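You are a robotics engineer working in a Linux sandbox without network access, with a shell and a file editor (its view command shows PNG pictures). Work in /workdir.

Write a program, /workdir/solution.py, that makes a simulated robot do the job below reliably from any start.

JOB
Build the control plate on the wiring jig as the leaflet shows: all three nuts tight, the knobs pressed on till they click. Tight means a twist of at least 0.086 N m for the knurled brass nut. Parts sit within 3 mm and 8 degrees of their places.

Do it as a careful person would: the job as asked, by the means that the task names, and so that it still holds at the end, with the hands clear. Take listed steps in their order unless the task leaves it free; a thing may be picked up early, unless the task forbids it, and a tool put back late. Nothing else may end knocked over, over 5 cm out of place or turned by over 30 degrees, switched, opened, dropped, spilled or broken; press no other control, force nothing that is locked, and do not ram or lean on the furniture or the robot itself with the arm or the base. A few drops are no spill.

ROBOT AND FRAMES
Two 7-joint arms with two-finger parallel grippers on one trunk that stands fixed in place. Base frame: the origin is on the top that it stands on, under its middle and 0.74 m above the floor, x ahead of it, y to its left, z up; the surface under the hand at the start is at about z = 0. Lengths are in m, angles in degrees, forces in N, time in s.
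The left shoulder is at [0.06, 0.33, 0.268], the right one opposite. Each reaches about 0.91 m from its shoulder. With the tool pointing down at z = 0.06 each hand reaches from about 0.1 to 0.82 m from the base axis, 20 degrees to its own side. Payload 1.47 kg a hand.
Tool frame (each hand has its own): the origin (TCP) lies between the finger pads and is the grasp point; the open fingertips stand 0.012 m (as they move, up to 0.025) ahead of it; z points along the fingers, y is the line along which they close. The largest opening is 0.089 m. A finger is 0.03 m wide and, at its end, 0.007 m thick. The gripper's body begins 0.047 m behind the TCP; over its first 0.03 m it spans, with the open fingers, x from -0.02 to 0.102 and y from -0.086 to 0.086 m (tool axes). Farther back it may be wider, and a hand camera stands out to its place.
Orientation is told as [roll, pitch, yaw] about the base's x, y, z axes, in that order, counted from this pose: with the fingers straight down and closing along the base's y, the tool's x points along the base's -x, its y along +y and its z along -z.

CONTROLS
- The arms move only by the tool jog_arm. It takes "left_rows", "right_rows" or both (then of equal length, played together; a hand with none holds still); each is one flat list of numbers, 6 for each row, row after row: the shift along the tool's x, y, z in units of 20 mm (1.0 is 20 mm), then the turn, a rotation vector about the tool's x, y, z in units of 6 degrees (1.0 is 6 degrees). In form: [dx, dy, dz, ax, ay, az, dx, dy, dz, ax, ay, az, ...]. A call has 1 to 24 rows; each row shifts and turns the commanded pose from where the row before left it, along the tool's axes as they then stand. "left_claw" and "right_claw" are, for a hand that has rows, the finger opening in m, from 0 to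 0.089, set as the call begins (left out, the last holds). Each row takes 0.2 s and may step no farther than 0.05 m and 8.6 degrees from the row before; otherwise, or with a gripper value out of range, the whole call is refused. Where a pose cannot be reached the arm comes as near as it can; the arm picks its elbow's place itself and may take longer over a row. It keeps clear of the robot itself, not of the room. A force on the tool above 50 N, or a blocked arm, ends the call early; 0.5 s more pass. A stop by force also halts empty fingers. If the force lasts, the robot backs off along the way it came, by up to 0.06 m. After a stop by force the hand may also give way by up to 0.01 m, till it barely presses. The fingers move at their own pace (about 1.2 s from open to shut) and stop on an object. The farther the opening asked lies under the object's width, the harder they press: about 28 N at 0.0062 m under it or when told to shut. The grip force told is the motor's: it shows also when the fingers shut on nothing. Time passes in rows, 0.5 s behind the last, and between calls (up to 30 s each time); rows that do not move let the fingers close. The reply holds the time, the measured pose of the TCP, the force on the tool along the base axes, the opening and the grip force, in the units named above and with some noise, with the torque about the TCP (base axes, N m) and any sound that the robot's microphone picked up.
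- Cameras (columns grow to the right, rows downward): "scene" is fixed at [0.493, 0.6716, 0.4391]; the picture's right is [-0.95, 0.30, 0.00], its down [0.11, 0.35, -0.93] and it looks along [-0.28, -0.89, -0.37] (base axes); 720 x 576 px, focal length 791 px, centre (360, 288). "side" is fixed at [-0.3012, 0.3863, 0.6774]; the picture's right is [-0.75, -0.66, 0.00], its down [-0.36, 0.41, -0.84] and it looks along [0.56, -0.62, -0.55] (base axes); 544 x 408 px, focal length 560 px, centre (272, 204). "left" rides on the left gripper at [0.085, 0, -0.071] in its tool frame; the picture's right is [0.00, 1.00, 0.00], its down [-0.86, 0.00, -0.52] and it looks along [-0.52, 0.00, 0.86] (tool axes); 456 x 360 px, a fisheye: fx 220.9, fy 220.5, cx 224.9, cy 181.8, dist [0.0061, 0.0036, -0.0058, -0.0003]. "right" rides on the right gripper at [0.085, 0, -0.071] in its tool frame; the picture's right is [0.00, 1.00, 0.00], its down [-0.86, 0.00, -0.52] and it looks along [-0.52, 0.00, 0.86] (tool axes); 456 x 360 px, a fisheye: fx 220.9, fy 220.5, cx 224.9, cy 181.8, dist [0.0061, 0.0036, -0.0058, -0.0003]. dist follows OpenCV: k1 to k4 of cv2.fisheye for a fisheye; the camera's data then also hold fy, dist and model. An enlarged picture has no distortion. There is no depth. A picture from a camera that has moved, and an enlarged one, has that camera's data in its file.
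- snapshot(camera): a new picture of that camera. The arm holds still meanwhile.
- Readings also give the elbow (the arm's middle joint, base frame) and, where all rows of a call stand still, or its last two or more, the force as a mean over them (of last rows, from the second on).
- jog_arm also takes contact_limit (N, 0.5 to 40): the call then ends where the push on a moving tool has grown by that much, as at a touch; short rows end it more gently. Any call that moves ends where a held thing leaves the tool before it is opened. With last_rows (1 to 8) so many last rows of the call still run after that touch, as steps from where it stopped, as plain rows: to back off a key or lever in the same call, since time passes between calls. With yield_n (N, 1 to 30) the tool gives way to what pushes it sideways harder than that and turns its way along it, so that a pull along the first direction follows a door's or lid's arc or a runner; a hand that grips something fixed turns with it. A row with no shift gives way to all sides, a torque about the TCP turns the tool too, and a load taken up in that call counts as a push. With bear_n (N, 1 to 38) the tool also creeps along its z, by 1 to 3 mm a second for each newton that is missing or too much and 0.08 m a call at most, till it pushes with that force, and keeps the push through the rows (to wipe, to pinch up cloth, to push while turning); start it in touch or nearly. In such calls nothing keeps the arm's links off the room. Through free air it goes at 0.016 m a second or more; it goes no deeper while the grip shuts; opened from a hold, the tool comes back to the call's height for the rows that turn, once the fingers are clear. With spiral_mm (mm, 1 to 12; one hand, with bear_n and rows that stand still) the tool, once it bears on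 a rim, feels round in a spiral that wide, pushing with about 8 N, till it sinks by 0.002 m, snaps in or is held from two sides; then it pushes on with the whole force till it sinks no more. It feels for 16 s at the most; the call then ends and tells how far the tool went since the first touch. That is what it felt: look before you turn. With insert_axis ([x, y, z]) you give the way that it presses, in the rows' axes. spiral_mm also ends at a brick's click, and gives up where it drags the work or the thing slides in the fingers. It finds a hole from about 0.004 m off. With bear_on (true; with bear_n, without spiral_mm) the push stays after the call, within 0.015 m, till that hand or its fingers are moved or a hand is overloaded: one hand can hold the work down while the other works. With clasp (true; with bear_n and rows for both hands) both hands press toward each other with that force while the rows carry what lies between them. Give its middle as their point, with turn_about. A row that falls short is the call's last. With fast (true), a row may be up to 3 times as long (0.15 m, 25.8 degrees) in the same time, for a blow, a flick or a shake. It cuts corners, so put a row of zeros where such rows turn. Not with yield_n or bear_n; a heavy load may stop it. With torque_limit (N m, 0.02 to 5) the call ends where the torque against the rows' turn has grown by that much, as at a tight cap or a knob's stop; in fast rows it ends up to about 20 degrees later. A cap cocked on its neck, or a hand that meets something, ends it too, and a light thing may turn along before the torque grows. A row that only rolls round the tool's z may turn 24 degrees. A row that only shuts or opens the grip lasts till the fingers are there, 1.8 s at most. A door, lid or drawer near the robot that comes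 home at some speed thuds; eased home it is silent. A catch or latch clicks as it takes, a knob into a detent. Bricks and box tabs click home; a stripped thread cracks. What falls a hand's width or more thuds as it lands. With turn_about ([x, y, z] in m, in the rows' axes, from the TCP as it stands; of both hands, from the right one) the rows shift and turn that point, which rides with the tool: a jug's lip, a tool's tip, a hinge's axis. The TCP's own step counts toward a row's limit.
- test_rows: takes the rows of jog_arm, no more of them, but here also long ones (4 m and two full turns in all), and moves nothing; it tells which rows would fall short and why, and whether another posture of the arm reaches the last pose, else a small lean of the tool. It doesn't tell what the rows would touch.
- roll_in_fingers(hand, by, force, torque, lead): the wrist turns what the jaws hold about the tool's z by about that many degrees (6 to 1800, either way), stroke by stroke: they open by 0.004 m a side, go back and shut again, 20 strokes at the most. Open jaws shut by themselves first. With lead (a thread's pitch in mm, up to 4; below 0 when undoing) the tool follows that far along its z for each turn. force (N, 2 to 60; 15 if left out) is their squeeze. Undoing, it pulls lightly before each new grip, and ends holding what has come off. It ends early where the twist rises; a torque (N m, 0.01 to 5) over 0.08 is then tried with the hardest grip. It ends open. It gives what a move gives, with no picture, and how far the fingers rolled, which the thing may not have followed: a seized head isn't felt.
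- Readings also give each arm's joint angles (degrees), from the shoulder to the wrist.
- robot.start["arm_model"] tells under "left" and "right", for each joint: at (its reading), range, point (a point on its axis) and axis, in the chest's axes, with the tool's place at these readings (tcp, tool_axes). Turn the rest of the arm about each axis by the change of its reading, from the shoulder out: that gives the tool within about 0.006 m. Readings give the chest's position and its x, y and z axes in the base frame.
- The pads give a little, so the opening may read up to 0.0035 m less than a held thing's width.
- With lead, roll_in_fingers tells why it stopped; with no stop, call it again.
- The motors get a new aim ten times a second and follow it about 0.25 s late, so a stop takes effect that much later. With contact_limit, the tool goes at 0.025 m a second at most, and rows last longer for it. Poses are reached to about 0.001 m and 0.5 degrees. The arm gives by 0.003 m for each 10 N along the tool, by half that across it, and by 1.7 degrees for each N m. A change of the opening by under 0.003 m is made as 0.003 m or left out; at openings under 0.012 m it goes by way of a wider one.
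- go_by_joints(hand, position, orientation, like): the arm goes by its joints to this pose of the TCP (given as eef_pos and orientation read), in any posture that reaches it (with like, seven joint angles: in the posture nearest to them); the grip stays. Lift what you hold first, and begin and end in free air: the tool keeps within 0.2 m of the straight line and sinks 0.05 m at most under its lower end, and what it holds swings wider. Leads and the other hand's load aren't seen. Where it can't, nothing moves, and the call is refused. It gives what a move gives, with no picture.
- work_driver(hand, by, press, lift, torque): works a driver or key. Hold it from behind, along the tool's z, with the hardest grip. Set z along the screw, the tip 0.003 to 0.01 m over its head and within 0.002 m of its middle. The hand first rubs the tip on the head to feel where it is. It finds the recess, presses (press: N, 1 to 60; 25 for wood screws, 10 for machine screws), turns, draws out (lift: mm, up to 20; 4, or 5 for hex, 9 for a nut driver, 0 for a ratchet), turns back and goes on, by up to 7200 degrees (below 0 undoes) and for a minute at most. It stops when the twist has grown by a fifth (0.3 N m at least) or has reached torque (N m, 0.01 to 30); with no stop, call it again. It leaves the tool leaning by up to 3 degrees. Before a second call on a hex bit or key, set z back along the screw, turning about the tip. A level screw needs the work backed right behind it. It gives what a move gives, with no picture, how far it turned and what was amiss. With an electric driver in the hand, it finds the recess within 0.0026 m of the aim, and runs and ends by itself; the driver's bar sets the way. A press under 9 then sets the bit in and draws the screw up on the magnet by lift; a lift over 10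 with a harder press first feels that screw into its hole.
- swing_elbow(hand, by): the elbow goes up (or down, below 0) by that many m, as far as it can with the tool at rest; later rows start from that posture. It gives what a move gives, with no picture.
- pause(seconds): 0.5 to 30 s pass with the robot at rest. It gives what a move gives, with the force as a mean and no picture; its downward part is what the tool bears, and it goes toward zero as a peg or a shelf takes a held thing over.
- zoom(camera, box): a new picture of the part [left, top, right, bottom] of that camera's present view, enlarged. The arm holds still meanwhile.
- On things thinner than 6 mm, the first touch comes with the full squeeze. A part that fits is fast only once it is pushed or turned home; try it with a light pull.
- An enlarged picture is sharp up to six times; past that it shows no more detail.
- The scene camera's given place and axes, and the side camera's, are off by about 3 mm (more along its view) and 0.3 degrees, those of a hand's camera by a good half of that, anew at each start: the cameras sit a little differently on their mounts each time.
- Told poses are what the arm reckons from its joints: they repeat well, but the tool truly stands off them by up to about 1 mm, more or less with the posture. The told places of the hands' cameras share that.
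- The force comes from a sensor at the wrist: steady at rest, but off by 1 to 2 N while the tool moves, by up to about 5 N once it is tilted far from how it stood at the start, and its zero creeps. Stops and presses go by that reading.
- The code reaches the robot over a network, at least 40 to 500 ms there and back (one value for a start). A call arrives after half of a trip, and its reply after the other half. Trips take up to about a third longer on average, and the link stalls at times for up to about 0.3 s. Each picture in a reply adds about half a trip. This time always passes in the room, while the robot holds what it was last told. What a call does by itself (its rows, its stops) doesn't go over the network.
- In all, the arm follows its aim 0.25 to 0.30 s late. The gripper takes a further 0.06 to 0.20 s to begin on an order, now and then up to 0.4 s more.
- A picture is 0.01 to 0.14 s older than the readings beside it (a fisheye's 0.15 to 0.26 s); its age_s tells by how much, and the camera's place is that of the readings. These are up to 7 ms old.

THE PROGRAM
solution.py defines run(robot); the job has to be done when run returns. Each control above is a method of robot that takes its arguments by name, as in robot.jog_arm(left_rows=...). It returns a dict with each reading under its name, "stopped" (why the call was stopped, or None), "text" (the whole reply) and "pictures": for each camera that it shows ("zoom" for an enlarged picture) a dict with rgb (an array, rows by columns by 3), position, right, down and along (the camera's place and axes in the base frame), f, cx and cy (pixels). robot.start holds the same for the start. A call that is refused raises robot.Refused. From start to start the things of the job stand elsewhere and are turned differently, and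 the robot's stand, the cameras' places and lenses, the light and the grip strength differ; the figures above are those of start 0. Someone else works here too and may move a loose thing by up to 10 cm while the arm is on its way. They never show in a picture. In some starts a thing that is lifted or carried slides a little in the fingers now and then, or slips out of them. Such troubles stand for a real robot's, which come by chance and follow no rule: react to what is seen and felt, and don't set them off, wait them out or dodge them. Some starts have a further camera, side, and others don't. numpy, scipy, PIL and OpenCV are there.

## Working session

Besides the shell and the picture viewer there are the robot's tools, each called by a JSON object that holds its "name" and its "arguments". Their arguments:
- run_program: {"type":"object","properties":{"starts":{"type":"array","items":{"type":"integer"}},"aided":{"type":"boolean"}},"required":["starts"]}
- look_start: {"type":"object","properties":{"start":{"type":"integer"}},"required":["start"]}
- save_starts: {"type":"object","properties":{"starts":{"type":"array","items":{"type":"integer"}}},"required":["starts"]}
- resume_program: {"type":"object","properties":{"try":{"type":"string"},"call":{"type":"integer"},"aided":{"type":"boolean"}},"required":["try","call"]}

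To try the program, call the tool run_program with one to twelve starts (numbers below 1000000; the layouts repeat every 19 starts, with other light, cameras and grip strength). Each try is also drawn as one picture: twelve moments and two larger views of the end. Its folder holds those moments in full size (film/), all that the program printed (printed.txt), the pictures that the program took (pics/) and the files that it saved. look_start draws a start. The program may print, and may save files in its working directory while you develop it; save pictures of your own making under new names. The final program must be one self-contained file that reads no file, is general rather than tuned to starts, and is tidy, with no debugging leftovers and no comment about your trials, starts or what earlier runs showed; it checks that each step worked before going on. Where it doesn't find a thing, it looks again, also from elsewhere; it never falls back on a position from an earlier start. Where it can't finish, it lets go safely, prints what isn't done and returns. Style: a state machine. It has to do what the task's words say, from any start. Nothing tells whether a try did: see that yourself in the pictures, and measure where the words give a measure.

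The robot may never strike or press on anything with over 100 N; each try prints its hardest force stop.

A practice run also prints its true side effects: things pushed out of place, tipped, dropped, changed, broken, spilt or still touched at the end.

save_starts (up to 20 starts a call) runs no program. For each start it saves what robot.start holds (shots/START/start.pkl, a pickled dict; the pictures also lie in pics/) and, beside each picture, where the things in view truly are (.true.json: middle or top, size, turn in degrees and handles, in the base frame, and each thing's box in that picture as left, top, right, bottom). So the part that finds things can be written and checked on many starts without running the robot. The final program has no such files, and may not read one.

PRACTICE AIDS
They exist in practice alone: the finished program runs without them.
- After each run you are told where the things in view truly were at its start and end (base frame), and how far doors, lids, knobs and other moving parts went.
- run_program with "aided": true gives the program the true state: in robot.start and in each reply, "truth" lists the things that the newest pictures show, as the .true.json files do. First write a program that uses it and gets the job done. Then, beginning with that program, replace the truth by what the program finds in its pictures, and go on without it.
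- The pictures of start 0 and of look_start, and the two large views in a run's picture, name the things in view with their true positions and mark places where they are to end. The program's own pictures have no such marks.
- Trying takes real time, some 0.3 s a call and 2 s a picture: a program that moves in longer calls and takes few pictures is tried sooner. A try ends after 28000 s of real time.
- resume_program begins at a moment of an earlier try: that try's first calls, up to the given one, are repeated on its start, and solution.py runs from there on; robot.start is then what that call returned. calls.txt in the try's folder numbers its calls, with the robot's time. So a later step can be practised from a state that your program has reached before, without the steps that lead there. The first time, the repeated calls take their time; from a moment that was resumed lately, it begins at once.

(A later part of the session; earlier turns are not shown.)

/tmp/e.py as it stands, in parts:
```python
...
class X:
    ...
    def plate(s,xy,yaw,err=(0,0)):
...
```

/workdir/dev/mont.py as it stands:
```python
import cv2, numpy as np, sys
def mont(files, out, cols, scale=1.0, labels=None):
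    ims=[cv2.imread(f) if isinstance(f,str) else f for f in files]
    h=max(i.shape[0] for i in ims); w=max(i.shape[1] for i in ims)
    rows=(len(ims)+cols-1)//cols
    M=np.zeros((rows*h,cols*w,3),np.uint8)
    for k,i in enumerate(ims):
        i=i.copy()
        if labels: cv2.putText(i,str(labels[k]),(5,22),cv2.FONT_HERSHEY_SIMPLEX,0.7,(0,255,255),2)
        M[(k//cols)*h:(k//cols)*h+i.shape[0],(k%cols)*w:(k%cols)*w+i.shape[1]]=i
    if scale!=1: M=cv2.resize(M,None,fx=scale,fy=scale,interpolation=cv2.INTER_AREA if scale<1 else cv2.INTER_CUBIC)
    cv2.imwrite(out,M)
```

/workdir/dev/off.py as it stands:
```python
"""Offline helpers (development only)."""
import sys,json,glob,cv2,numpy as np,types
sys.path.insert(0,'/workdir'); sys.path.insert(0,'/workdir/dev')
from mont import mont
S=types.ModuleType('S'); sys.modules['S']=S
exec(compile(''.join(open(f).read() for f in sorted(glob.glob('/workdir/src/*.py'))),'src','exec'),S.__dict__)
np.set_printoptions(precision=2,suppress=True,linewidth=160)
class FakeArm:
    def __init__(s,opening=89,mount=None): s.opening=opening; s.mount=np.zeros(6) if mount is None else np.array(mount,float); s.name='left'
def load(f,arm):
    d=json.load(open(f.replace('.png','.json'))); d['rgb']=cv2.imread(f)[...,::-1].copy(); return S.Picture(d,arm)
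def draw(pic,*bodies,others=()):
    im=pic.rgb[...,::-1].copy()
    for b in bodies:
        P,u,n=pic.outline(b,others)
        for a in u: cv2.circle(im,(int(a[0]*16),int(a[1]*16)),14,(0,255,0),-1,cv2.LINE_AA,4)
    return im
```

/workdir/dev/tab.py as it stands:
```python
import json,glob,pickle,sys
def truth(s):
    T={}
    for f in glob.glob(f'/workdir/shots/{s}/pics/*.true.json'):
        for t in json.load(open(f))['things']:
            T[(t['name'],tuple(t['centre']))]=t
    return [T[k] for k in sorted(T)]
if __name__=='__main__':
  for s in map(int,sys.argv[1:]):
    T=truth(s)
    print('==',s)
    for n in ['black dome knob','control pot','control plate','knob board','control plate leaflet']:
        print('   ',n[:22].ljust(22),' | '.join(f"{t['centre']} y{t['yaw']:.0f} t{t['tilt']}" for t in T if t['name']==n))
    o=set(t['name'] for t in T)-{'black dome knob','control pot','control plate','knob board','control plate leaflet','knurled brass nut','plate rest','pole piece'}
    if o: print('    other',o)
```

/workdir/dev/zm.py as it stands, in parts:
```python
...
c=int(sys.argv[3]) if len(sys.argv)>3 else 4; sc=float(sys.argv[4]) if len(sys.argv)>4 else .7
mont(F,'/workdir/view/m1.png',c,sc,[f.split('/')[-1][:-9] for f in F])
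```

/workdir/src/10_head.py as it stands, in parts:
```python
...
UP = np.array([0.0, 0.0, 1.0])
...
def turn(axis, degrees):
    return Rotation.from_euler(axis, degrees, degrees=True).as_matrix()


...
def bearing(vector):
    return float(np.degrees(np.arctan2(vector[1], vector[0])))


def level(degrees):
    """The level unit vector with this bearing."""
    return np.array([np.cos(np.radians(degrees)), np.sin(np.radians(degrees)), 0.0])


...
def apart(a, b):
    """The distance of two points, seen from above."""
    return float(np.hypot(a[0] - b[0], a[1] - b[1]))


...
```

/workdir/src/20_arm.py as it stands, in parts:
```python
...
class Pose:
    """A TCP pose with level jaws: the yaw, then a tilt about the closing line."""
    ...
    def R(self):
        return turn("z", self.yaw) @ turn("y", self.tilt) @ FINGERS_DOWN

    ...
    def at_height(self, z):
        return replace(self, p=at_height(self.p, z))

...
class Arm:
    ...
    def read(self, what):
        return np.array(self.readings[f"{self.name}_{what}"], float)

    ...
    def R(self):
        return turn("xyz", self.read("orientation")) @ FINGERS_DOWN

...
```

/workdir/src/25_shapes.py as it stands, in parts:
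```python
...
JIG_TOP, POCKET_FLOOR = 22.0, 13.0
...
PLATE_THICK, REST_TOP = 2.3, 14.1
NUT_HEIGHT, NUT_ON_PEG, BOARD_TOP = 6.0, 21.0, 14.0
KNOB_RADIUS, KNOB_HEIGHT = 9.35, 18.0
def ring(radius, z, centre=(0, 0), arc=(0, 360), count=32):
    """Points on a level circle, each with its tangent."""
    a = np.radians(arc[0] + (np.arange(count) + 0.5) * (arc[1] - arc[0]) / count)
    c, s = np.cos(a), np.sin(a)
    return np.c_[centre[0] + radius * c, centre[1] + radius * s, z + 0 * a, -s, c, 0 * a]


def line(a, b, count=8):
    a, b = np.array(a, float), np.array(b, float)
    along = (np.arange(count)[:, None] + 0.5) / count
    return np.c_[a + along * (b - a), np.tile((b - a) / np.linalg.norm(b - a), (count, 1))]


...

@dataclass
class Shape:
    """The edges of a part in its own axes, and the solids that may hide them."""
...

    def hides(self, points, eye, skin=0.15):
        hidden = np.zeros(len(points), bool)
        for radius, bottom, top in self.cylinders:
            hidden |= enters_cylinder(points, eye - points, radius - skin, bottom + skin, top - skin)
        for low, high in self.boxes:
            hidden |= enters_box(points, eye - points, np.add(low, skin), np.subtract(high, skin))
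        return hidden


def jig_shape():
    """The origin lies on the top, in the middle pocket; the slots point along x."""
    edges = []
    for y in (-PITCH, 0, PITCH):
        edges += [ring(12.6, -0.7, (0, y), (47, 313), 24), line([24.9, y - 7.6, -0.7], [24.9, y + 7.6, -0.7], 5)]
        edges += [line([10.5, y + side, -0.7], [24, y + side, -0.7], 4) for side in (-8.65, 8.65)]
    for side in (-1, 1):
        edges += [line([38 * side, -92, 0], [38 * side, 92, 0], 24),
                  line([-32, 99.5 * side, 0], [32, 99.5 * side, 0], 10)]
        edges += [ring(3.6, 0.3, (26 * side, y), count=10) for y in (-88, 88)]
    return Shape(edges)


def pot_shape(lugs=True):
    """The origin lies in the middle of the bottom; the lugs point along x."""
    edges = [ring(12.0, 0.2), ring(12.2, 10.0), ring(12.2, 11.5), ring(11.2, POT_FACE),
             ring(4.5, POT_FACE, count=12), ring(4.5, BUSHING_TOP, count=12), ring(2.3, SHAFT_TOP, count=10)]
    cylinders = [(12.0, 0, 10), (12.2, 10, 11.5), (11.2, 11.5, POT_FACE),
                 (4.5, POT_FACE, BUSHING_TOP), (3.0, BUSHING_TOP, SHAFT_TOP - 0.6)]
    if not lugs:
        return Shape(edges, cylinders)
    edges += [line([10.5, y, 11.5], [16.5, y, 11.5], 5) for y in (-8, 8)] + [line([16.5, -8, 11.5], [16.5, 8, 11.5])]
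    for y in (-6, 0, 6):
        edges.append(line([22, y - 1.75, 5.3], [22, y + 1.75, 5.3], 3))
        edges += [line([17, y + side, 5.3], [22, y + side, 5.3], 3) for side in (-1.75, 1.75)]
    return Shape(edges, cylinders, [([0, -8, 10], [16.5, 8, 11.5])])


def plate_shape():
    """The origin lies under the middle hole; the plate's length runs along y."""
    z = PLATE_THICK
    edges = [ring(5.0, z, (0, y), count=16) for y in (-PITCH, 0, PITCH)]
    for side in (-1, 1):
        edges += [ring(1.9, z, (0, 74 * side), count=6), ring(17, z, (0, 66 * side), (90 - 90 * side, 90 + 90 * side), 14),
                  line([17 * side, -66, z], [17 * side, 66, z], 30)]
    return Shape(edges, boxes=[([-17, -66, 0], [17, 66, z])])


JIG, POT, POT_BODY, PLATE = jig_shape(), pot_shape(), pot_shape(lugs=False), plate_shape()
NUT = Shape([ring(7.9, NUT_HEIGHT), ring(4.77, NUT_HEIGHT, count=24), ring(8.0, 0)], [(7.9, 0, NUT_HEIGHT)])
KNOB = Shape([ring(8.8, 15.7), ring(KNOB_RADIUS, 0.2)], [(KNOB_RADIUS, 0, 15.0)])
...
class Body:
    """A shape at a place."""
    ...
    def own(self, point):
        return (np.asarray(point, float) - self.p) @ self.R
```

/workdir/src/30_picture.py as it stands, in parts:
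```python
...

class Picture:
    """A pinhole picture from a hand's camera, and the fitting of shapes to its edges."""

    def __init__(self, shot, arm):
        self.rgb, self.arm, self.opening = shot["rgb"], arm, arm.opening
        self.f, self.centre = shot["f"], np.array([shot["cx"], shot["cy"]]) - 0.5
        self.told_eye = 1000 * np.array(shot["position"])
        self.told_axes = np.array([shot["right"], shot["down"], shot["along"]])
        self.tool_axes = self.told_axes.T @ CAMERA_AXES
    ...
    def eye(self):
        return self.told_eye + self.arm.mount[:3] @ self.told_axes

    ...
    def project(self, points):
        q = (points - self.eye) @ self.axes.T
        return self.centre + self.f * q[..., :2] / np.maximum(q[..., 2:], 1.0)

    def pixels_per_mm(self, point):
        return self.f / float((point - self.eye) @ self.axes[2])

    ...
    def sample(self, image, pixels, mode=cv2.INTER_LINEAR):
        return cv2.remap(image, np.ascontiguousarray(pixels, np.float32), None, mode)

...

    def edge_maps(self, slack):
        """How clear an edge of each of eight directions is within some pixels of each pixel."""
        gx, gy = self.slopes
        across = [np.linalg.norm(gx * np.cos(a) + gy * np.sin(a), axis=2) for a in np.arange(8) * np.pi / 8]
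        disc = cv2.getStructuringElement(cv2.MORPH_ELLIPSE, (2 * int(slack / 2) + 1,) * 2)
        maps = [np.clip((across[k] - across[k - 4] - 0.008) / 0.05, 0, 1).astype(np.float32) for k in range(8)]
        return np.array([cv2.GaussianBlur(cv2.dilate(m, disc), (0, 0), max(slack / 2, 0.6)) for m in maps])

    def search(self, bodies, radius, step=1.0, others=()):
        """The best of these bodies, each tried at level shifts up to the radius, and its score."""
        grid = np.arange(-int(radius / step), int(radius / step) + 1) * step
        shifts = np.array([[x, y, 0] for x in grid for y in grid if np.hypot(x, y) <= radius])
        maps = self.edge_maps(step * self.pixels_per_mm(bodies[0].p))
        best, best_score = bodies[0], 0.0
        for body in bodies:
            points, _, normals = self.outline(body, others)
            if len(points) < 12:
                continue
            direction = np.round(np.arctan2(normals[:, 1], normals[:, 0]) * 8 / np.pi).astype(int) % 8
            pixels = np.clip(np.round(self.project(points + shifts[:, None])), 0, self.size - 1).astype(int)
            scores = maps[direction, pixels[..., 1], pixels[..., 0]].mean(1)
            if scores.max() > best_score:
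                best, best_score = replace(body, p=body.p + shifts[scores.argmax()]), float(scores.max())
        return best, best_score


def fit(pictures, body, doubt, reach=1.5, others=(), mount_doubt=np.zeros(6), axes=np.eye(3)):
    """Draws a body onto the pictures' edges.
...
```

{"name": "run_program", "arguments": {"starts": [1,12]}}

```text
start 1: the program ran to its end; ended at 46 s after 22 calls; force stops 0; side effects: none; picture: runs/019_start1/film.png
truly, at the start (base frame, m): control pot middle [0.378, 0.194, 0.017], turned 52.0 degrees; control pot middle [0.274, 0.169, 0.017], turned 87.0 degrees; control pot middle [0.104, 0.114, 0.017], turned -168.0 degrees; control plate middle [0.4, -0.093, 0.015], turned -82.0 degrees; knurled brass nut middle [0.178, -0.247, 0.024], turned 87.0 degrees; black dome knob middle [0.227, -0.285, 0.023], turned -147.0 degrees; knurled brass nut middle [0.228, -0.25, 0.024], turned 87.0 degrees; black dome knob middle [0.428, 0.036, 0.009], turned 29.0 degrees; knurled brass nut middle [0.278, -0.252, 0.024], turned 87.0 degrees; black dome knob middle [0.246, -0.135, 0.009], turned 102.0 degrees; control plate leaflet middle [0.61, -0.045, 0.133], turned -94.0 degrees; plate rest middle [0.4, -0.093, 0.007], turned -82.0 degrees; pole piece middle [0.394, 0.296, 0.021], turned -90.0 degrees; knob board middle [0.226, -0.278, 0.013], turned -93.0 degrees; pole piece middle [0.362, 0.296, 0.021], turned -90.0 degrees; pole piece middle [0.33, 0.296, 0.021], turned -90.0 degrees
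truly, at the end (base frame, m): control pot middle [0.378, 0.194, 0.017], turned 52.0 degrees; control pot middle [0.274, 0.169, 0.017], turned 87.0 degrees; control pot middle [0.104, 0.114, 0.017], turned -168.0 degrees; control plate middle [0.4, -0.093, 0.015], turned -82.0 degrees; knurled brass nut middle [0.178, -0.247, 0.024], turned 87.0 degrees; black dome knob middle [0.227, -0.285, 0.023], turned -147.0 degrees; knurled brass nut middle [0.228, -0.25, 0.024], turned 87.0 degrees; black dome knob middle [0.428, 0.036, 0.009], turned 29.0 degrees; knurled brass nut middle [0.278, -0.252, 0.024], turned 87.0 degrees; black dome knob middle [0.246, -0.135, 0.009], turned 102.0 degrees; plate rest middle [0.4, -0.093, 0.007], turned -82.0 degrees; knob board middle [0.226, -0.278, 0.013], turned -93.0 degrees; control plate leaflet middle [0.61, -0.045, 0.133], turned -94.0 degrees; pole piece middle [0.298, 0.296, 0.021], turned -90.0 degrees; pole piece middle [0.33, 0.296, 0.021], turned -90.0 degrees; pole piece middle [0.266, 0.296, 0.021], turned -90.0 degrees
[299.59999999999997, -49.9, 59.7] -1.8343398553689667
[299.8, -49.3, 60.400000000000006] 88.16566014463103

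start 12: the program ran to its end; ended at 35 s after 17 calls; force stops 0; side effects: none; picture: runs/019_start12/film.png
truly, at the start (base frame, m): control pot middle [0.325, 0.09, 0.017], turned 7.0 degrees; control pot middle [0.383, 0.102, 0.017], turned -142.0 degrees; control pot middle [0.125, -0.127, 0.017], turned -35.0 degrees; control plate middle [0.346, -0.091, 0.015], turned -92.0 degrees; knurled brass nut middle [0.265, -0.302, 0.024], turned 118.0 degrees; black dome knob middle [0.306, -0.069, 0.009], turned -67.0 degrees; knurled brass nut middle [0.309, -0.279, 0.024], turned 118.0 degrees; black dome knob middle [0.186, -0.331, 0.009], turned -110.0 degrees; knurled brass nut middle [0.353, -0.256, 0.024], turned 118.0 degrees; black dome knob middle [0.271, -0.245, 0.009], turned -172.0 degrees; control plate leaflet middle [0.542, -0.022, 0.133], turned -89.0 degrees; plate rest middle [0.346, -0.091, 0.007], turned -92.0 degrees; knob board middle [0.322, -0.304, 0.013], turned -62.0 degrees; pole piece middle [0.344, 0.296, 0.021], turned -90.0 degrees; pole piece middle [0.312, 0.296, 0.021], turned -90.0 degrees
truly, at the end (base frame, m): control pot middle [0.325, 0.09, 0.017], turned 7.0 degrees; control pot middle [0.383, 0.102, 0.017], turned -142.0 degrees; control pot middle [0.125, -0.127, 0.017], turned -35.0 degrees; control plate middle [0.346, -0.091, 0.015], turned -92.0 degrees; knurled brass nut middle [0.265, -0.302, 0.024], turned 118.0 degrees; black dome knob middle [0.306, -0.069, 0.009], turned -67.0 degrees; knurled brass nut middle [0.309, -0.279, 0.024], turned 118.0 degrees; black dome knob middle [0.186, -0.331, 0.009], turned -110.0 degrees; knurled brass nut middle [0.353, -0.256, 0.024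], turned 118.0 degrees; black dome knob middle [0.271, -0.245, 0.009], turned -172.0 degrees; knob board middle [0.322, -0.304, 0.013], turned -62.0 degrees; plate rest middle [0.346, -0.091, 0.007], turned -92.0 degrees; control plate leaflet middle [0.542, -0.022, 0.133], turned -89.0 degrees
```

```bash
cd /workdir && cat > /tmp/t3.py <<'E'
import sys; sys.path.insert(0,'/workdir/dev')
from off import *
F=sorted(glob.glob('/workdir/runs/019_start1/pics/*_zoom.png')); G=sorted(glob.glob('/workdir/runs/019_start12/pics/*_zoom.png'))
g=lambda f:(255*(cv2.imread(f)/255.)**.6).astype(np.uint8)
mont([g(f) for f in F[:6]+G[:6]],'/workdir/view/m1.png',6,.5)
ims=[]
for f,l,k in zip(F[6:],open('/workdir/runs/019_start1/printed.txt').read().strip().split('\n'),(0,1)):
    p=np.array(eval(l[:l.index(']')+1])); yaw=float(l.split()[-1]); R=S.Pose(p,yaw).R; v=load(f,FakeArm())
    A,Z=np.meshgrid(np.arange(-130,130,.5),np.arange(-280,40,.5)); P=p+A[...,None]*R[:,k]+Z[...,None]*R[:,2]
    im=v.sample(g(f),v.project(P))
    for a in range(-120,130,20): im[::6,2*(a+130)]=(0,0,255) if a else (0,255,0)
    for a in range(-280,40,20): im[2*(a+280),::6]=(0,0,255) if a else (0,255,0)
    ims.append(im)
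mont(ims,'/workdir/view/m2.png',2,1)
E
python3 /tmp/t3.py
```

```text
(no output)
```

View /workdir/view/m1.png

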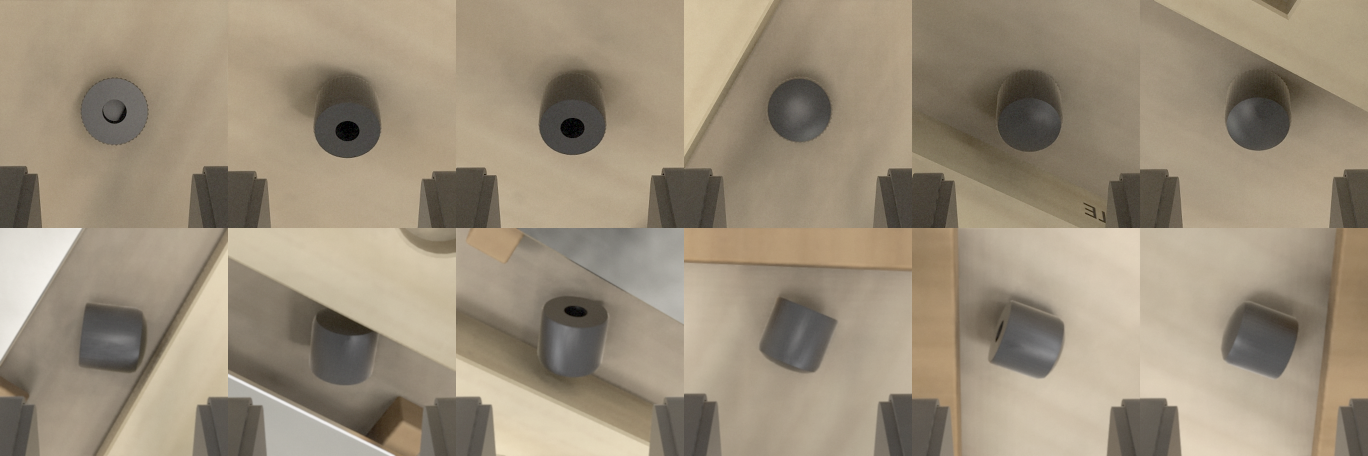

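View /workdir/view/m2.png

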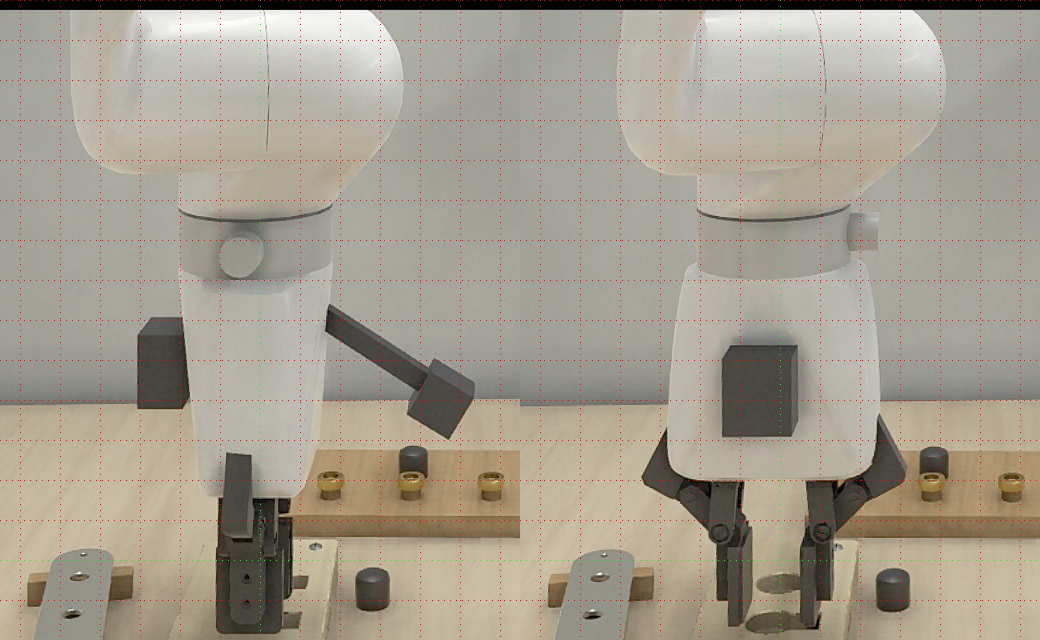

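```bash
cd /workdir && python3 - <<'E'
s=open('src/25_shapes.py').read()
old=s[s.index('@dataclass\nclass Shape'):s.index('    def hides(self')]
new='''def flanks(band, eye):
    """The two contour lines of a band (radius, z, radius, z) about the z axis, seen from the eye."""
    r0, z0, r1, z1 = band
    cosine = (r0 + (r1 - r0) / (z1 - z0) * (eye[2] - z0)) / max(np.hypot(*eye[:2]), 1e-6)
    if abs(cosine) > 0.9:
        return []
    count = int(np.ceil(np.hypot(r1 - r0, z1 - z0) / 1.4))
    ways = [level(bearing(eye) + side * np.degrees(np.arccos(cosine))) for side in (-1, 1)]
    return [line(at_height(r0 * way, z0), at_height(r1 * way, z1), count) for way in ways]


@dataclass
class Shape:
    """The edges of a part in its own axes, and the solids that it is made of."""
    edges: list = field(default_factory=list)
    bands: list = field(default_factory=list)           # round walls, seen by their contours
    cylinders: list = field(default_factory=list)       # radius, bottom, top, about the z axis
    boxes: list = field(default_factory=list)           # low corner, high corner

    def outline(self, eye):
        """The edge points and tangents that are seen from the eye."""
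        edges = np.concatenate(self.edges + [side for band in self.bands for side in flanks(band, eye)])
        seen = ~self.hides(edges[:, :3], eye)
        return edges[seen, :3], edges[seen, 3:]

    def distance(self, points):
        """How far each point is from the solids."""
        radius, z = np.hypot(points[..., 0], points[..., 1]), points[..., 2]
        gaps = [np.hypot(np.maximum(radius - r, 0), np.maximum(np.maximum(bottom - z, z - top), 0))
                for r, bottom, top in self.cylinders]
        gaps += [np.linalg.norm(points - np.clip(points, low, high), axis=-1) for low, high in self.boxes]
        return np.min(gaps, axis=0)

'''
s=s.replace(old,new)
s=s.replace("    return Shape(edges)\n","    return Shape(edges, boxes=[([-38, -99.5, -JIG_TOP], [38, 99.5, -0.7])])\n")
s=s.replace("    if not lugs:\n        return Shape(edges, cylinders)","    bands = [(12.0, 1, 12.0, 9), (4.5, 14.7, 4.5, 22.5), (3.0, 24.5, 3.0, 32)]\n    if not lugs:\n        return Shape(edges, bands, cylinders)")
s=s.replace("return Shape(edges, cylinders, [([0, -8, 10], [16.5, 8, 11.5])])","return Shape(edges, bands, cylinders, [([0, -8, 10], [16.5, 8, 11.5]), ([14, -7.7, 4.8], [22, 7.7, 5.3])])")
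s=s.replace("boxes=[([-17, -66, 0], [17, 66, z])])","boxes=[([-17, -70, 0], [17, 70, z]), ([-11, -79, 0], [11, 79, z])])")
old=s[s.index('NUT = Shape'):s.index('@dataclass\nclass Body')]
new='''NUT = Shape([ring(7.9, NUT_HEIGHT), ring(4.77, NUT_HEIGHT, count=24), ring(8.0, 0)], cylinders=[(7.9, 0, NUT_HEIGHT)])
KNOB = Shape([ring(KNOB_RADIUS, 0), ring(3.3, 0, count=24), ring(8.4, 15.8)],
             [(KNOB_RADIUS, 0.5, KNOB_RADIUS, 11), (KNOB_RADIUS, 11, 8.5, 15.6), (8.0, 16.0, 4.5, 17.5), (4.5, 17.5, 0.5, 18)],
             [(KNOB_RADIUS, 0, 11), (8.4, 11, 15.8), (4.5, 15.8, 17.4)])
PEG = Shape(cylinders=[(4.5, 0, 26)])
REST = Shape(boxes=[([-28, y - 7, -REST_TOP], [28, y + 7, 0]) for y in (-55, 55)] + [([-6, -55, -REST_TOP], [6, 55, 0])])


'''
s=s.replace(old,new); open('src/25_shapes.py','w').write(s)
E
cat > src/40_survey.py <<'E'

# ------------------------------------------------------------------ the survey of the table

MAP_ORIGIN, MAP_SIZE = np.array([-60.0, -540.0]), (680, 900)       # maps have a pixel per mm, rows along x
TILE = 125.0                    # half the side of the patch of table that one survey picture is for


def map_point(row, column, z):
    return at_height(MAP_ORIGIN + [row, column], z)


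class Survey:
    """Pictures of the whole table from above, and what they show."""

    def __init__(self, tiles):
        self.tiles = tiles          # pairs of a patch's middle and its picture

    def patches(self, z):
        """Each picture redrawn from straight above for things at this height, with its window in the map."""
        for middle, picture in self.tiles:
            low = np.maximum(np.round(middle[:2] - TILE - MAP_ORIGIN), 0).astype(int)
            high = np.minimum(low + 2 * int(TILE), MAP_SIZE)
            x, y = np.meshgrid(*[np.arange(low[k], high[k]) + MAP_ORIGIN[k] for k in (0, 1)], indexing="ij")
            pixels = picture.project(np.stack([x, y, np.full_like(x, z)], -1))
            shown = ((pixels > 2) & (pixels < picture.size - 3)).all(-1)
            smooth = cv2.GaussianBlur(picture.rgb.astype(np.float32), (0, 0), 0.5 * picture.pixels_per_mm(middle))
            logs = np.log(picture.sample(smooth, np.clip(pixels, 0, picture.size - 1)) + 10)
            yield picture, np.s_[low[0]:high[0], low[1]:high[1]], logs, shown

    def tints(self, z):
        """Like patches, but giving how much brighter, redder and yellower than the table each place is."""
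        patches = [(picture, window, logs @ np.float32([[1, 1, 0], [0, -1, 1], [0, 0, -1]]), shown)
                   for picture, window, logs, shown in self.patches(z)]
        table = np.median(np.concatenate([tint[shown][::20] for _, _, tint, shown in patches]), axis=0)
        for picture, window, tint, shown in patches:
            wood = shown & (abs(tint - table)[..., 1:] < 0.07).all(-1)
            yield picture, window, tint - (np.median(tint[wood], axis=0) if wood.mean() > 0.1 else table), shown

    def tint_map(self, z):
        whole = np.full(MAP_SIZE + (3,), np.nan, np.float32)
        for _, window, tint, shown in self.tints(z):
            whole[window][shown] = tint[shown]
        return whole

    def flat_shape(self, shape, z, yaws):
        """The place where a level shape, with its origin at this height, fits best, and its score."""
        points, tangents = shape.outline(1e4 * UP)
        maps = np.zeros((8,) + MAP_SIZE, np.float32)
        for _, window, logs, shown in self.patches(z + points[:, 2].mean()):
            found = direction_maps(cv2.Sobel(logs, -1, 0, 1) / 8, cv2.Sobel(logs, -1, 1, 0) / 8, 3) * shown
            maps[(slice(None),) + window] = np.maximum(maps[(slice(None),) + window], found)
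        maps = np.pad(maps[:, ::2, ::2], ((0, 0), (60, 60), (60, 60)))
        rows, columns = MAP_SIZE[0] // 2, MAP_SIZE[1] // 2
        best, best_score = None, -1.0
        for yaw in yaws:
            R = turn("z", yaw)
            normals = np.cross(tangents @ R.T, UP)
            scores = np.zeros((rows, columns), np.float32)
            for (i, j, _), k in zip(np.round(points @ R.T / 2).astype(int) + 60, direction_of(normals)):
                scores += maps[k, i:i + rows, j:j + columns]
            if scores.max() / len(points) > best_score:
                row, column = np.unravel_index(scores.argmax(), scores.shape)
                best, best_score = Body(shape, map_point(2 * row, 2 * column, z), R), scores.max() / len(points)
        return fit([picture for _, picture in self.tiles], best, [2, 2, 0, 0, 0, 2], reach=2.5), float(best_score)

    def spots(self, kind):
        """Places whose colour stands out as this kind's does: strength, the point, and the picture."""
        weights, inner, outer, least, z = SPOT_LOOKS[kind]
        spots = []
        for picture, window, tint, shown in self.tints(z):
            look = np.pad(tint @ np.float32(weights), outer, mode="edge")
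            rings = []
            for radius in (inner, outer):
                offsets = np.round(ring(radius, 0, count=16)[:, :2]).astype(int) + outer
                rings.append(np.sort([look[i:i + shown.shape[0], j:j + shown.shape[1]] for i, j in offsets], axis=0))
            strength = cv2.GaussianBlur(rings[0][3:10].mean(0) - rings[1][7:13].mean(0), (0, 0), 1.5) * shown
            peaks = (strength > least) & (strength == cv2.dilate(strength, np.ones((15, 15), np.uint8)))
            for row, column in np.argwhere(peaks):
                if 8 < min(row, column, shown.shape[0] - row, shown.shape[1] - column):
                    point = map_point(row + window[0].start, column + window[1].start, z)
                    spots.append((float(strength[row, column]), point, picture))
        kept = []
        for spot in sorted(spots, key=lambda spot: -spot[0]):
            if all(apart(spot[1], other[1]) > 14 for other in kept):
                kept.append(spot)
        return kept

    @staticmethod
    def outlines(mask, least_area):
        """The convex outlines, in mm, of the mask's large patches."""
        mask = cv2.morphologyEx(mask.astype(np.uint8), cv2.MORPH_OPEN, np.ones((5, 5), np.uint8))
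        contours, _ = cv2.findContours(mask, cv2.RETR_EXTERNAL, cv2.CHAIN_APPROX_SIMPLE)
        return [np.float32(cv2.convexHull(contour)[:, 0, ::-1] + MAP_ORIGIN)
                for contour in contours if cv2.contourArea(contour) > least_area]

    def boards(self):
        """The brown boards that lie on the table."""
        boards = []
        for hull in self.outlines(self.tint_map(BOARD_TOP - 3)[..., 1] > 0.11, 4000):
            middle, size, angle = cv2.minAreaRect(hull)
            half = np.array(size) / 2 - 1
            boards.append(Body(Shape(boxes=[(np.r_[-half, 0], np.r_[half, BOARD_TOP])]),
                               at_height(middle, 0), turn("z", angle)))
        return boards

    def leaflets(self, plate):
        """The leaflets that stand at the far side, each as a slab that leans back from its foot."""
        grey = self.tint_map(0) @ np.float32([0, -1, -1]) > 0.22
        x, y = np.meshgrid(*[np.arange(MAP_SIZE[k]) + MAP_ORIGIN[k] for k in (0, 1)], indexing="ij")
        grey &= (x > 340) & (y > -470)
        if plate is not None:
            grey &= plate.shape.distance(plate.own(np.stack([x, y, 0 * x + plate.p[2]], -1))) > 14
        leaflets = []
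        for hull in self.outlines(grey, 1500):
            corners = cv2.approxPolyDP(hull, 3, True)[:, 0].astype(float)
            sides = [(a, b) if a[1] < b[1] else (b, a) for a, b in zip(corners, np.roll(corners, 1, 0))]
            sides = [(a, b) for a, b in sides if b[1] - a[1] > abs(b[0] - a[0]) and a[0] + b[0] < 2 * corners[:, 0].mean()]
            if sides:
                a, b = max(sides, key=lambda side: apart(*side))
                half = apart(a, b) / 2 + 10
                leaflets.append(Body(Shape(boxes=[([0, -half, -200], [150, half, 305])]), at_height((a + b) / 2, 0),
                                     turn("z", bearing(b - a) - 90) @ turn("y", 25)))
        return leaflets

    def room(self):
        """A map of how far each place is from anything that is not bare table."""
        tint = np.nan_to_num(self.tint_map(0), nan=1.0)
        bare = (tint[..., 0] > -0.6) & (abs(tint[..., 1]) < 0.09) & (abs(tint[..., 2]) < 0.12)
        bare = cv2.morphologyEx(bare.astype(np.uint8), cv2.MORPH_CLOSE, np.ones((3, 3), np.uint8))
        return cv2.distanceTransform(np.pad(bare, 1), cv2.DIST_L2, 5)[1:-1, 1:-1]


# For each kind: the blend of tints that marks it, a radius on it and one around it, the least
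# contrast between the two, and the height at which it is looked for.
SPOT_LOOKS = {"pot": ([0, -0.5, -1], 7, 20, 0.12, 12.0),
              "nut": ([0, -1, 1], 6, 12, 0.15, 24.0),
              "knob": ([-1, 0, 0], 5, 17, 0.5, 12.0)}

E
python3 - <<'E'
s=open('/workdir/src/30_picture.py').read()
old=s[s.index('    def edge_maps'):s.index('    def search')]
s=s.replace(old,'')
s=s.replace('''class Picture:''','''def direction_maps(slope_a, slope_b, slack):
    """For each of eight directions, how clear an edge across it lies within some pixels of each pixel."""
    across = [np.linalg.norm(slope_a * np.float32(np.cos(a)) + slope_b * np.float32(np.sin(a)), axis=2)
              for a in np.arange(8) * np.pi / 8]
    disc = cv2.getStructuringElement(cv2.MORPH_ELLIPSE, (2 * int(slack / 2) + 1,) * 2)
    maps = [np.clip((across[k] - across[k - 4] - 0.008) / 0.05, 0, 1) for k in range(8)]
    return np.array([cv2.GaussianBlur(cv2.dilate(one, disc), (0, 0), max(slack / 2, 0.6)) for one in maps])


def direction_of(normals):
    return np.round(np.arctan2(normals[:, 1], normals[:, 0]) * 8 / np.pi).astype(int) % 8


class Picture:''')
s=s.replace("maps = self.edge_maps(step * self.pixels_per_mm(bodies[0].p))","maps = direction_maps(*self.slopes, step * self.pixels_per_mm(bodies[0].p))")
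s=s.replace("            direction = np.round(np.arctan2(normals[:, 1], normals[:, 0]) * 8 / np.pi).astype(int) % 8\n","").replace("maps[direction, pixels","maps[direction_of(normals), pixels")
open('/workdir/src/30_picture.py','w').write(s)
E
cat > /tmp/t2.py <<'E'
import sys,time; sys.path.insert(0,'/workdir/dev')
from off import *
from tab import truth
N={'pot':'control pot','nut':'knurled brass nut','knob':'black dome knob'}
for s in (1,2,3,4,6,9,11,12,13,15):
    t=time.time(); arm=FakeArm(0); V=[load(f,arm) for f in sorted(glob.glob(f'/workdir/runs/018_start{s}/pics/*_zoom.png'))]
    sv=S.Survey(list(zip([np.array([x,y,0.]) for y in (190,-10,-210,-410) for x in (100,280,460)],V))); T=truth(s)
    g=lambda n:[x for x in T if x['name']==n]
    j,sj=sv.flat_shape(S.JIG,22,range(170,191,2)); p,sp=sv.flat_shape(S.PLATE,14.1,range(-90,90,3))
    print(s,'jig',j.p[:2].round(),round(j.yaw%360,1),round(sj,2),'plate',(p.p-1000*np.array(g('control plate')[0]['centre']))[:2].round(),round(p.yaw-90-g('control plate')[0]['yaw']),round(sp,2),
      'board',[((b.p-1000*np.array(g('knob board')[0]['centre']))[:2].round().tolist(),(2*b.shape.boxes[0][1][:2]).round().tolist()) for b in sv.boards()][-1:],'leaf',[(b.p[:2].round().tolist(),round(b.yaw),round(b.shape.boxes[0][1][1])) for b in sv.leaflets(p)],g('control plate leaflet')[0]['centre'][:2])
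    o=''
    for k in N:
        C=[1000*np.array(x['centre']) for x in g(N[k])]
        o+=' '+k+':'+' '.join(('%.2f'%a+('*' if min(S.apart(q,c) for c in C)<12 else '(%d,%d)'%(q[0],q[1]))) for a,q,_ in sv.spots(k)[:6])
    print('    ',o,round(time.time()-t,1))
E
python3 /tmp/t2.py
```

```text
1 jig [303. -69.] 180.1 0.93 plate [-3.  1.] 0 0.83 board [([-8.0, 2.0], [109.0, 137.0])] leaf [([524.0, 42.0], -12, 32)] [0.61, -0.045]
      pot:0.42(222,-289) 0.25* 0.24* 0.23* 0.20(427,38) 0.17(243,-134) nut:0.22* 0.22* 0.22* knob:1.02* 0.83* 0.78* 0.66(491,149) 0.66(491,111) 0.61(491,9) 1.6
2 jig [307. -70.] 180.0 0.93 plate [ 0. -1.] 0 0.84 board [([-12.0, 9.0], [108.0, 112.0])] leaf [([550.0, -2.0], -22, 29), ([492.0, 40.0], -1, 40), ([497.0, -91.0], 10, 45)] [0.583, -0.059]
      pot:0.25* 0.24* 0.24* 0.19(547,-240) 0.17(171,-81) 0.17(423,12) nut:0.26* 0.26* 0.24* knob:1.10* 1.02* 0.94* 0.74(544,-222) 0.63(502,-169) 0.63(502,-133) 1.5
3 jig [307. -68.] 179.9 0.94 plate [1. 2.] 0 0.81 board [([-15.0, 604.0], [39.0, 168.0])] leaf [([538.0, -134.0], -19, 25), ([514.0, 68.0], -5, 56), ([502.0, -74.0], -5, 54), ([491.0, -210.0], -4, 50)] [0.596, -0.051]
      pot:0.26* 0.25* 0.24* 0.19(549,-224) 0.18(185,-269) 0.17(372,-40) nut:0.25* 0.25* 0.24* knob:1.04* 0.99* 0.85* 0.67(548,-206) 0.61(500,154) 0.59(500,117) 1.4
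4 jig [304. -68.] 180.2 0.94 plate [-1.  2.] 0 0.82 board [([0.0, 2.0], [108.0, 148.0])] leaf [([552.0, 96.0], -1, 46), ([537.0, -140.0], -33, 36), ([527.0, -1.0], 13, 33), ([502.0, -218.0], 4, 57), ([491.0, -74.0], 1, 53), ([488.0, 62.0], 2, 38)] [0.584, -0.088]
      pot:0.42(349,-322) 0.26* 0.25* 0.25* 0.22(392,98) 0.19(556,-275) nut:0.26* 0.24* 0.24* knob:1.10* 1.03* 0.88* 0.82(552,-257) 0.80(551,-222) 0.69(569,-101) 1.5
6 jig [305. -71.] 180.0 0.93 plate [-1. -1.] 0 0.84 board [([-28.0, 601.0], [168.0, 42.0])] leaf [([542.0, -18.0], 13, 25), ([520.0, -161.0], 1, 127), ([514.0, 58.0], -6, 56)] [0.606, -0.095]
      pot:0.25* 0.24* 0.24* 0.18(372,-84) 0.18(199,-231) 0.16(439,-85) nut:0.25* 0.25* 0.24* knob:1.05* 0.99* 0.97* 0.89(574,-267) 0.74(574,-233) 0.69(495,144) 1.4
9 jig [ 304. -168.] 179.9 0.95 plate [-1.  2.] 0 0.86 board [([-54.0, 625.0], [167.0, 88.0])] leaf [([534.0, -137.0], -2, 28), ([505.0, -240.0], 6, 55), ([496.0, 74.0], 1, 37)] [0.591, -0.099]
      pot:0.32(422,-449) 0.24* 0.23* 0.19(564,-286) 0.18* 0.17(325,-280) nut:0.27* 0.26* 0.24* knob:1.09* 1.04* 1.03* 0.92* 0.80(561,-269) 0.80(559,-235) 1.4
11 jig [ 258. -120.] 180.1 0.94 plate [2. 0.] 0 0.87 board [([6.0, 568.0], [89.0, 168.0])] leaf [([480.0, -90.0], -2, 185)] [0.571, -0.058]
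      pot:0.41(298,-321) 0.24* 0.24* 0.23* 0.23(532,298) 0.19(532,-236) nut:0.26* 0.25* 0.24* knob:1.10* 1.06* 0.81(530,-219) 0.80* 0.70(505,11) 0.63(504,113) 1.4
12 jig [253. -69.] 179.8 0.93 plate [-3.  1.] 0 0.89 board [([-44.0, 598.0], [38.0, 169.0])] leaf [([546.0, -163.0], 30, 27), ([539.0, -214.0], 0, 44), ([450.0, 9.0], -1, 106)] [0.542, -0.022]
      pot:0.24* 0.24* 0.23* 0.19(505,-200) 0.19(502,-118) 0.17(305,-67) nut:0.26* 0.25* 0.25* knob:1.04* 1.00* 0.72* 0.56(491,113) 0.55(487,289) 0.53(492,152) 1.4
13 jig [202. -70.] 180.1 0.95 plate [-2.  0.] 0 0.88 board [([-66.0, 564.0], [39.0, 170.0])] leaf [([504.0, -74.0], 13, 23), ([493.0, 74.0], -21, 46), ([434.0, -36.0], -3, 63)] [0.521, -0.08]
      pot:0.26* 0.26* 0.23* 0.20(484,-264) 0.18(368,-82) 0.17(250,-130) nut:0.26* 0.25* 0.24* knob:1.09* 1.04* 0.89* 0.77(482,-251) 0.74(481,-216) 0.67(494,109) 1.5
15 jig [ 259. -120.] 180.1 0.93 plate [3. 0.] 0 0.86 board [([4.0, 2.0], [147.0, 111.0])] leaf [([541.0, 59.0], 43, 32), ([520.0, -62.0], -4, 37), ([530.0, -220.0], -17, 55), ([452.0, -80.0], 1, 76)] [0.541, -0.038]
      pot:0.24* 0.24* 0.23(534,298) 0.23* 0.19(509,-214) 0.18(411,-269) nut:0.25* 0.24* 0.24* knob:1.10* 1.04* 0.87* 0.74(506,-201) 0.55(508,150) 0.52(564,97) 1.5
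```

```bash
cd /workdir && cat > /tmp/t4.py <<'E'
import sys,time; sys.path.insert(0,'/workdir/dev')
from off import *
out=[]
for s in (1,2,13):
    arm=FakeArm(0); V=[load(f,arm) for f in sorted(glob.glob(f'/workdir/runs/018_start{s}/pics/*_zoom.png'))]
    sv=S.Survey(list(zip([np.array([x,y,0.]) for y in (190,-10,-210,-410) for x in (100,280,460)],V)))
    t=np.nan_to_num(sv.tint_map(10))
    f=lambda a,k:cv2.applyColorMap(np.clip(128+a*128/k,0,255).astype(np.uint8),cv2.COLORMAP_JET)
    out+=[f(t[...,1],.3),f(t[...,2],.3),cv2.cvtColor(np.clip(sv.room()*4,0,255).astype(np.uint8),cv2.COLOR_GRAY2BGR)]
mont(out,'/workdir/view/m1.png',3,.42)
E
python3 /tmp/t4.py
```

```text
(no output)
```

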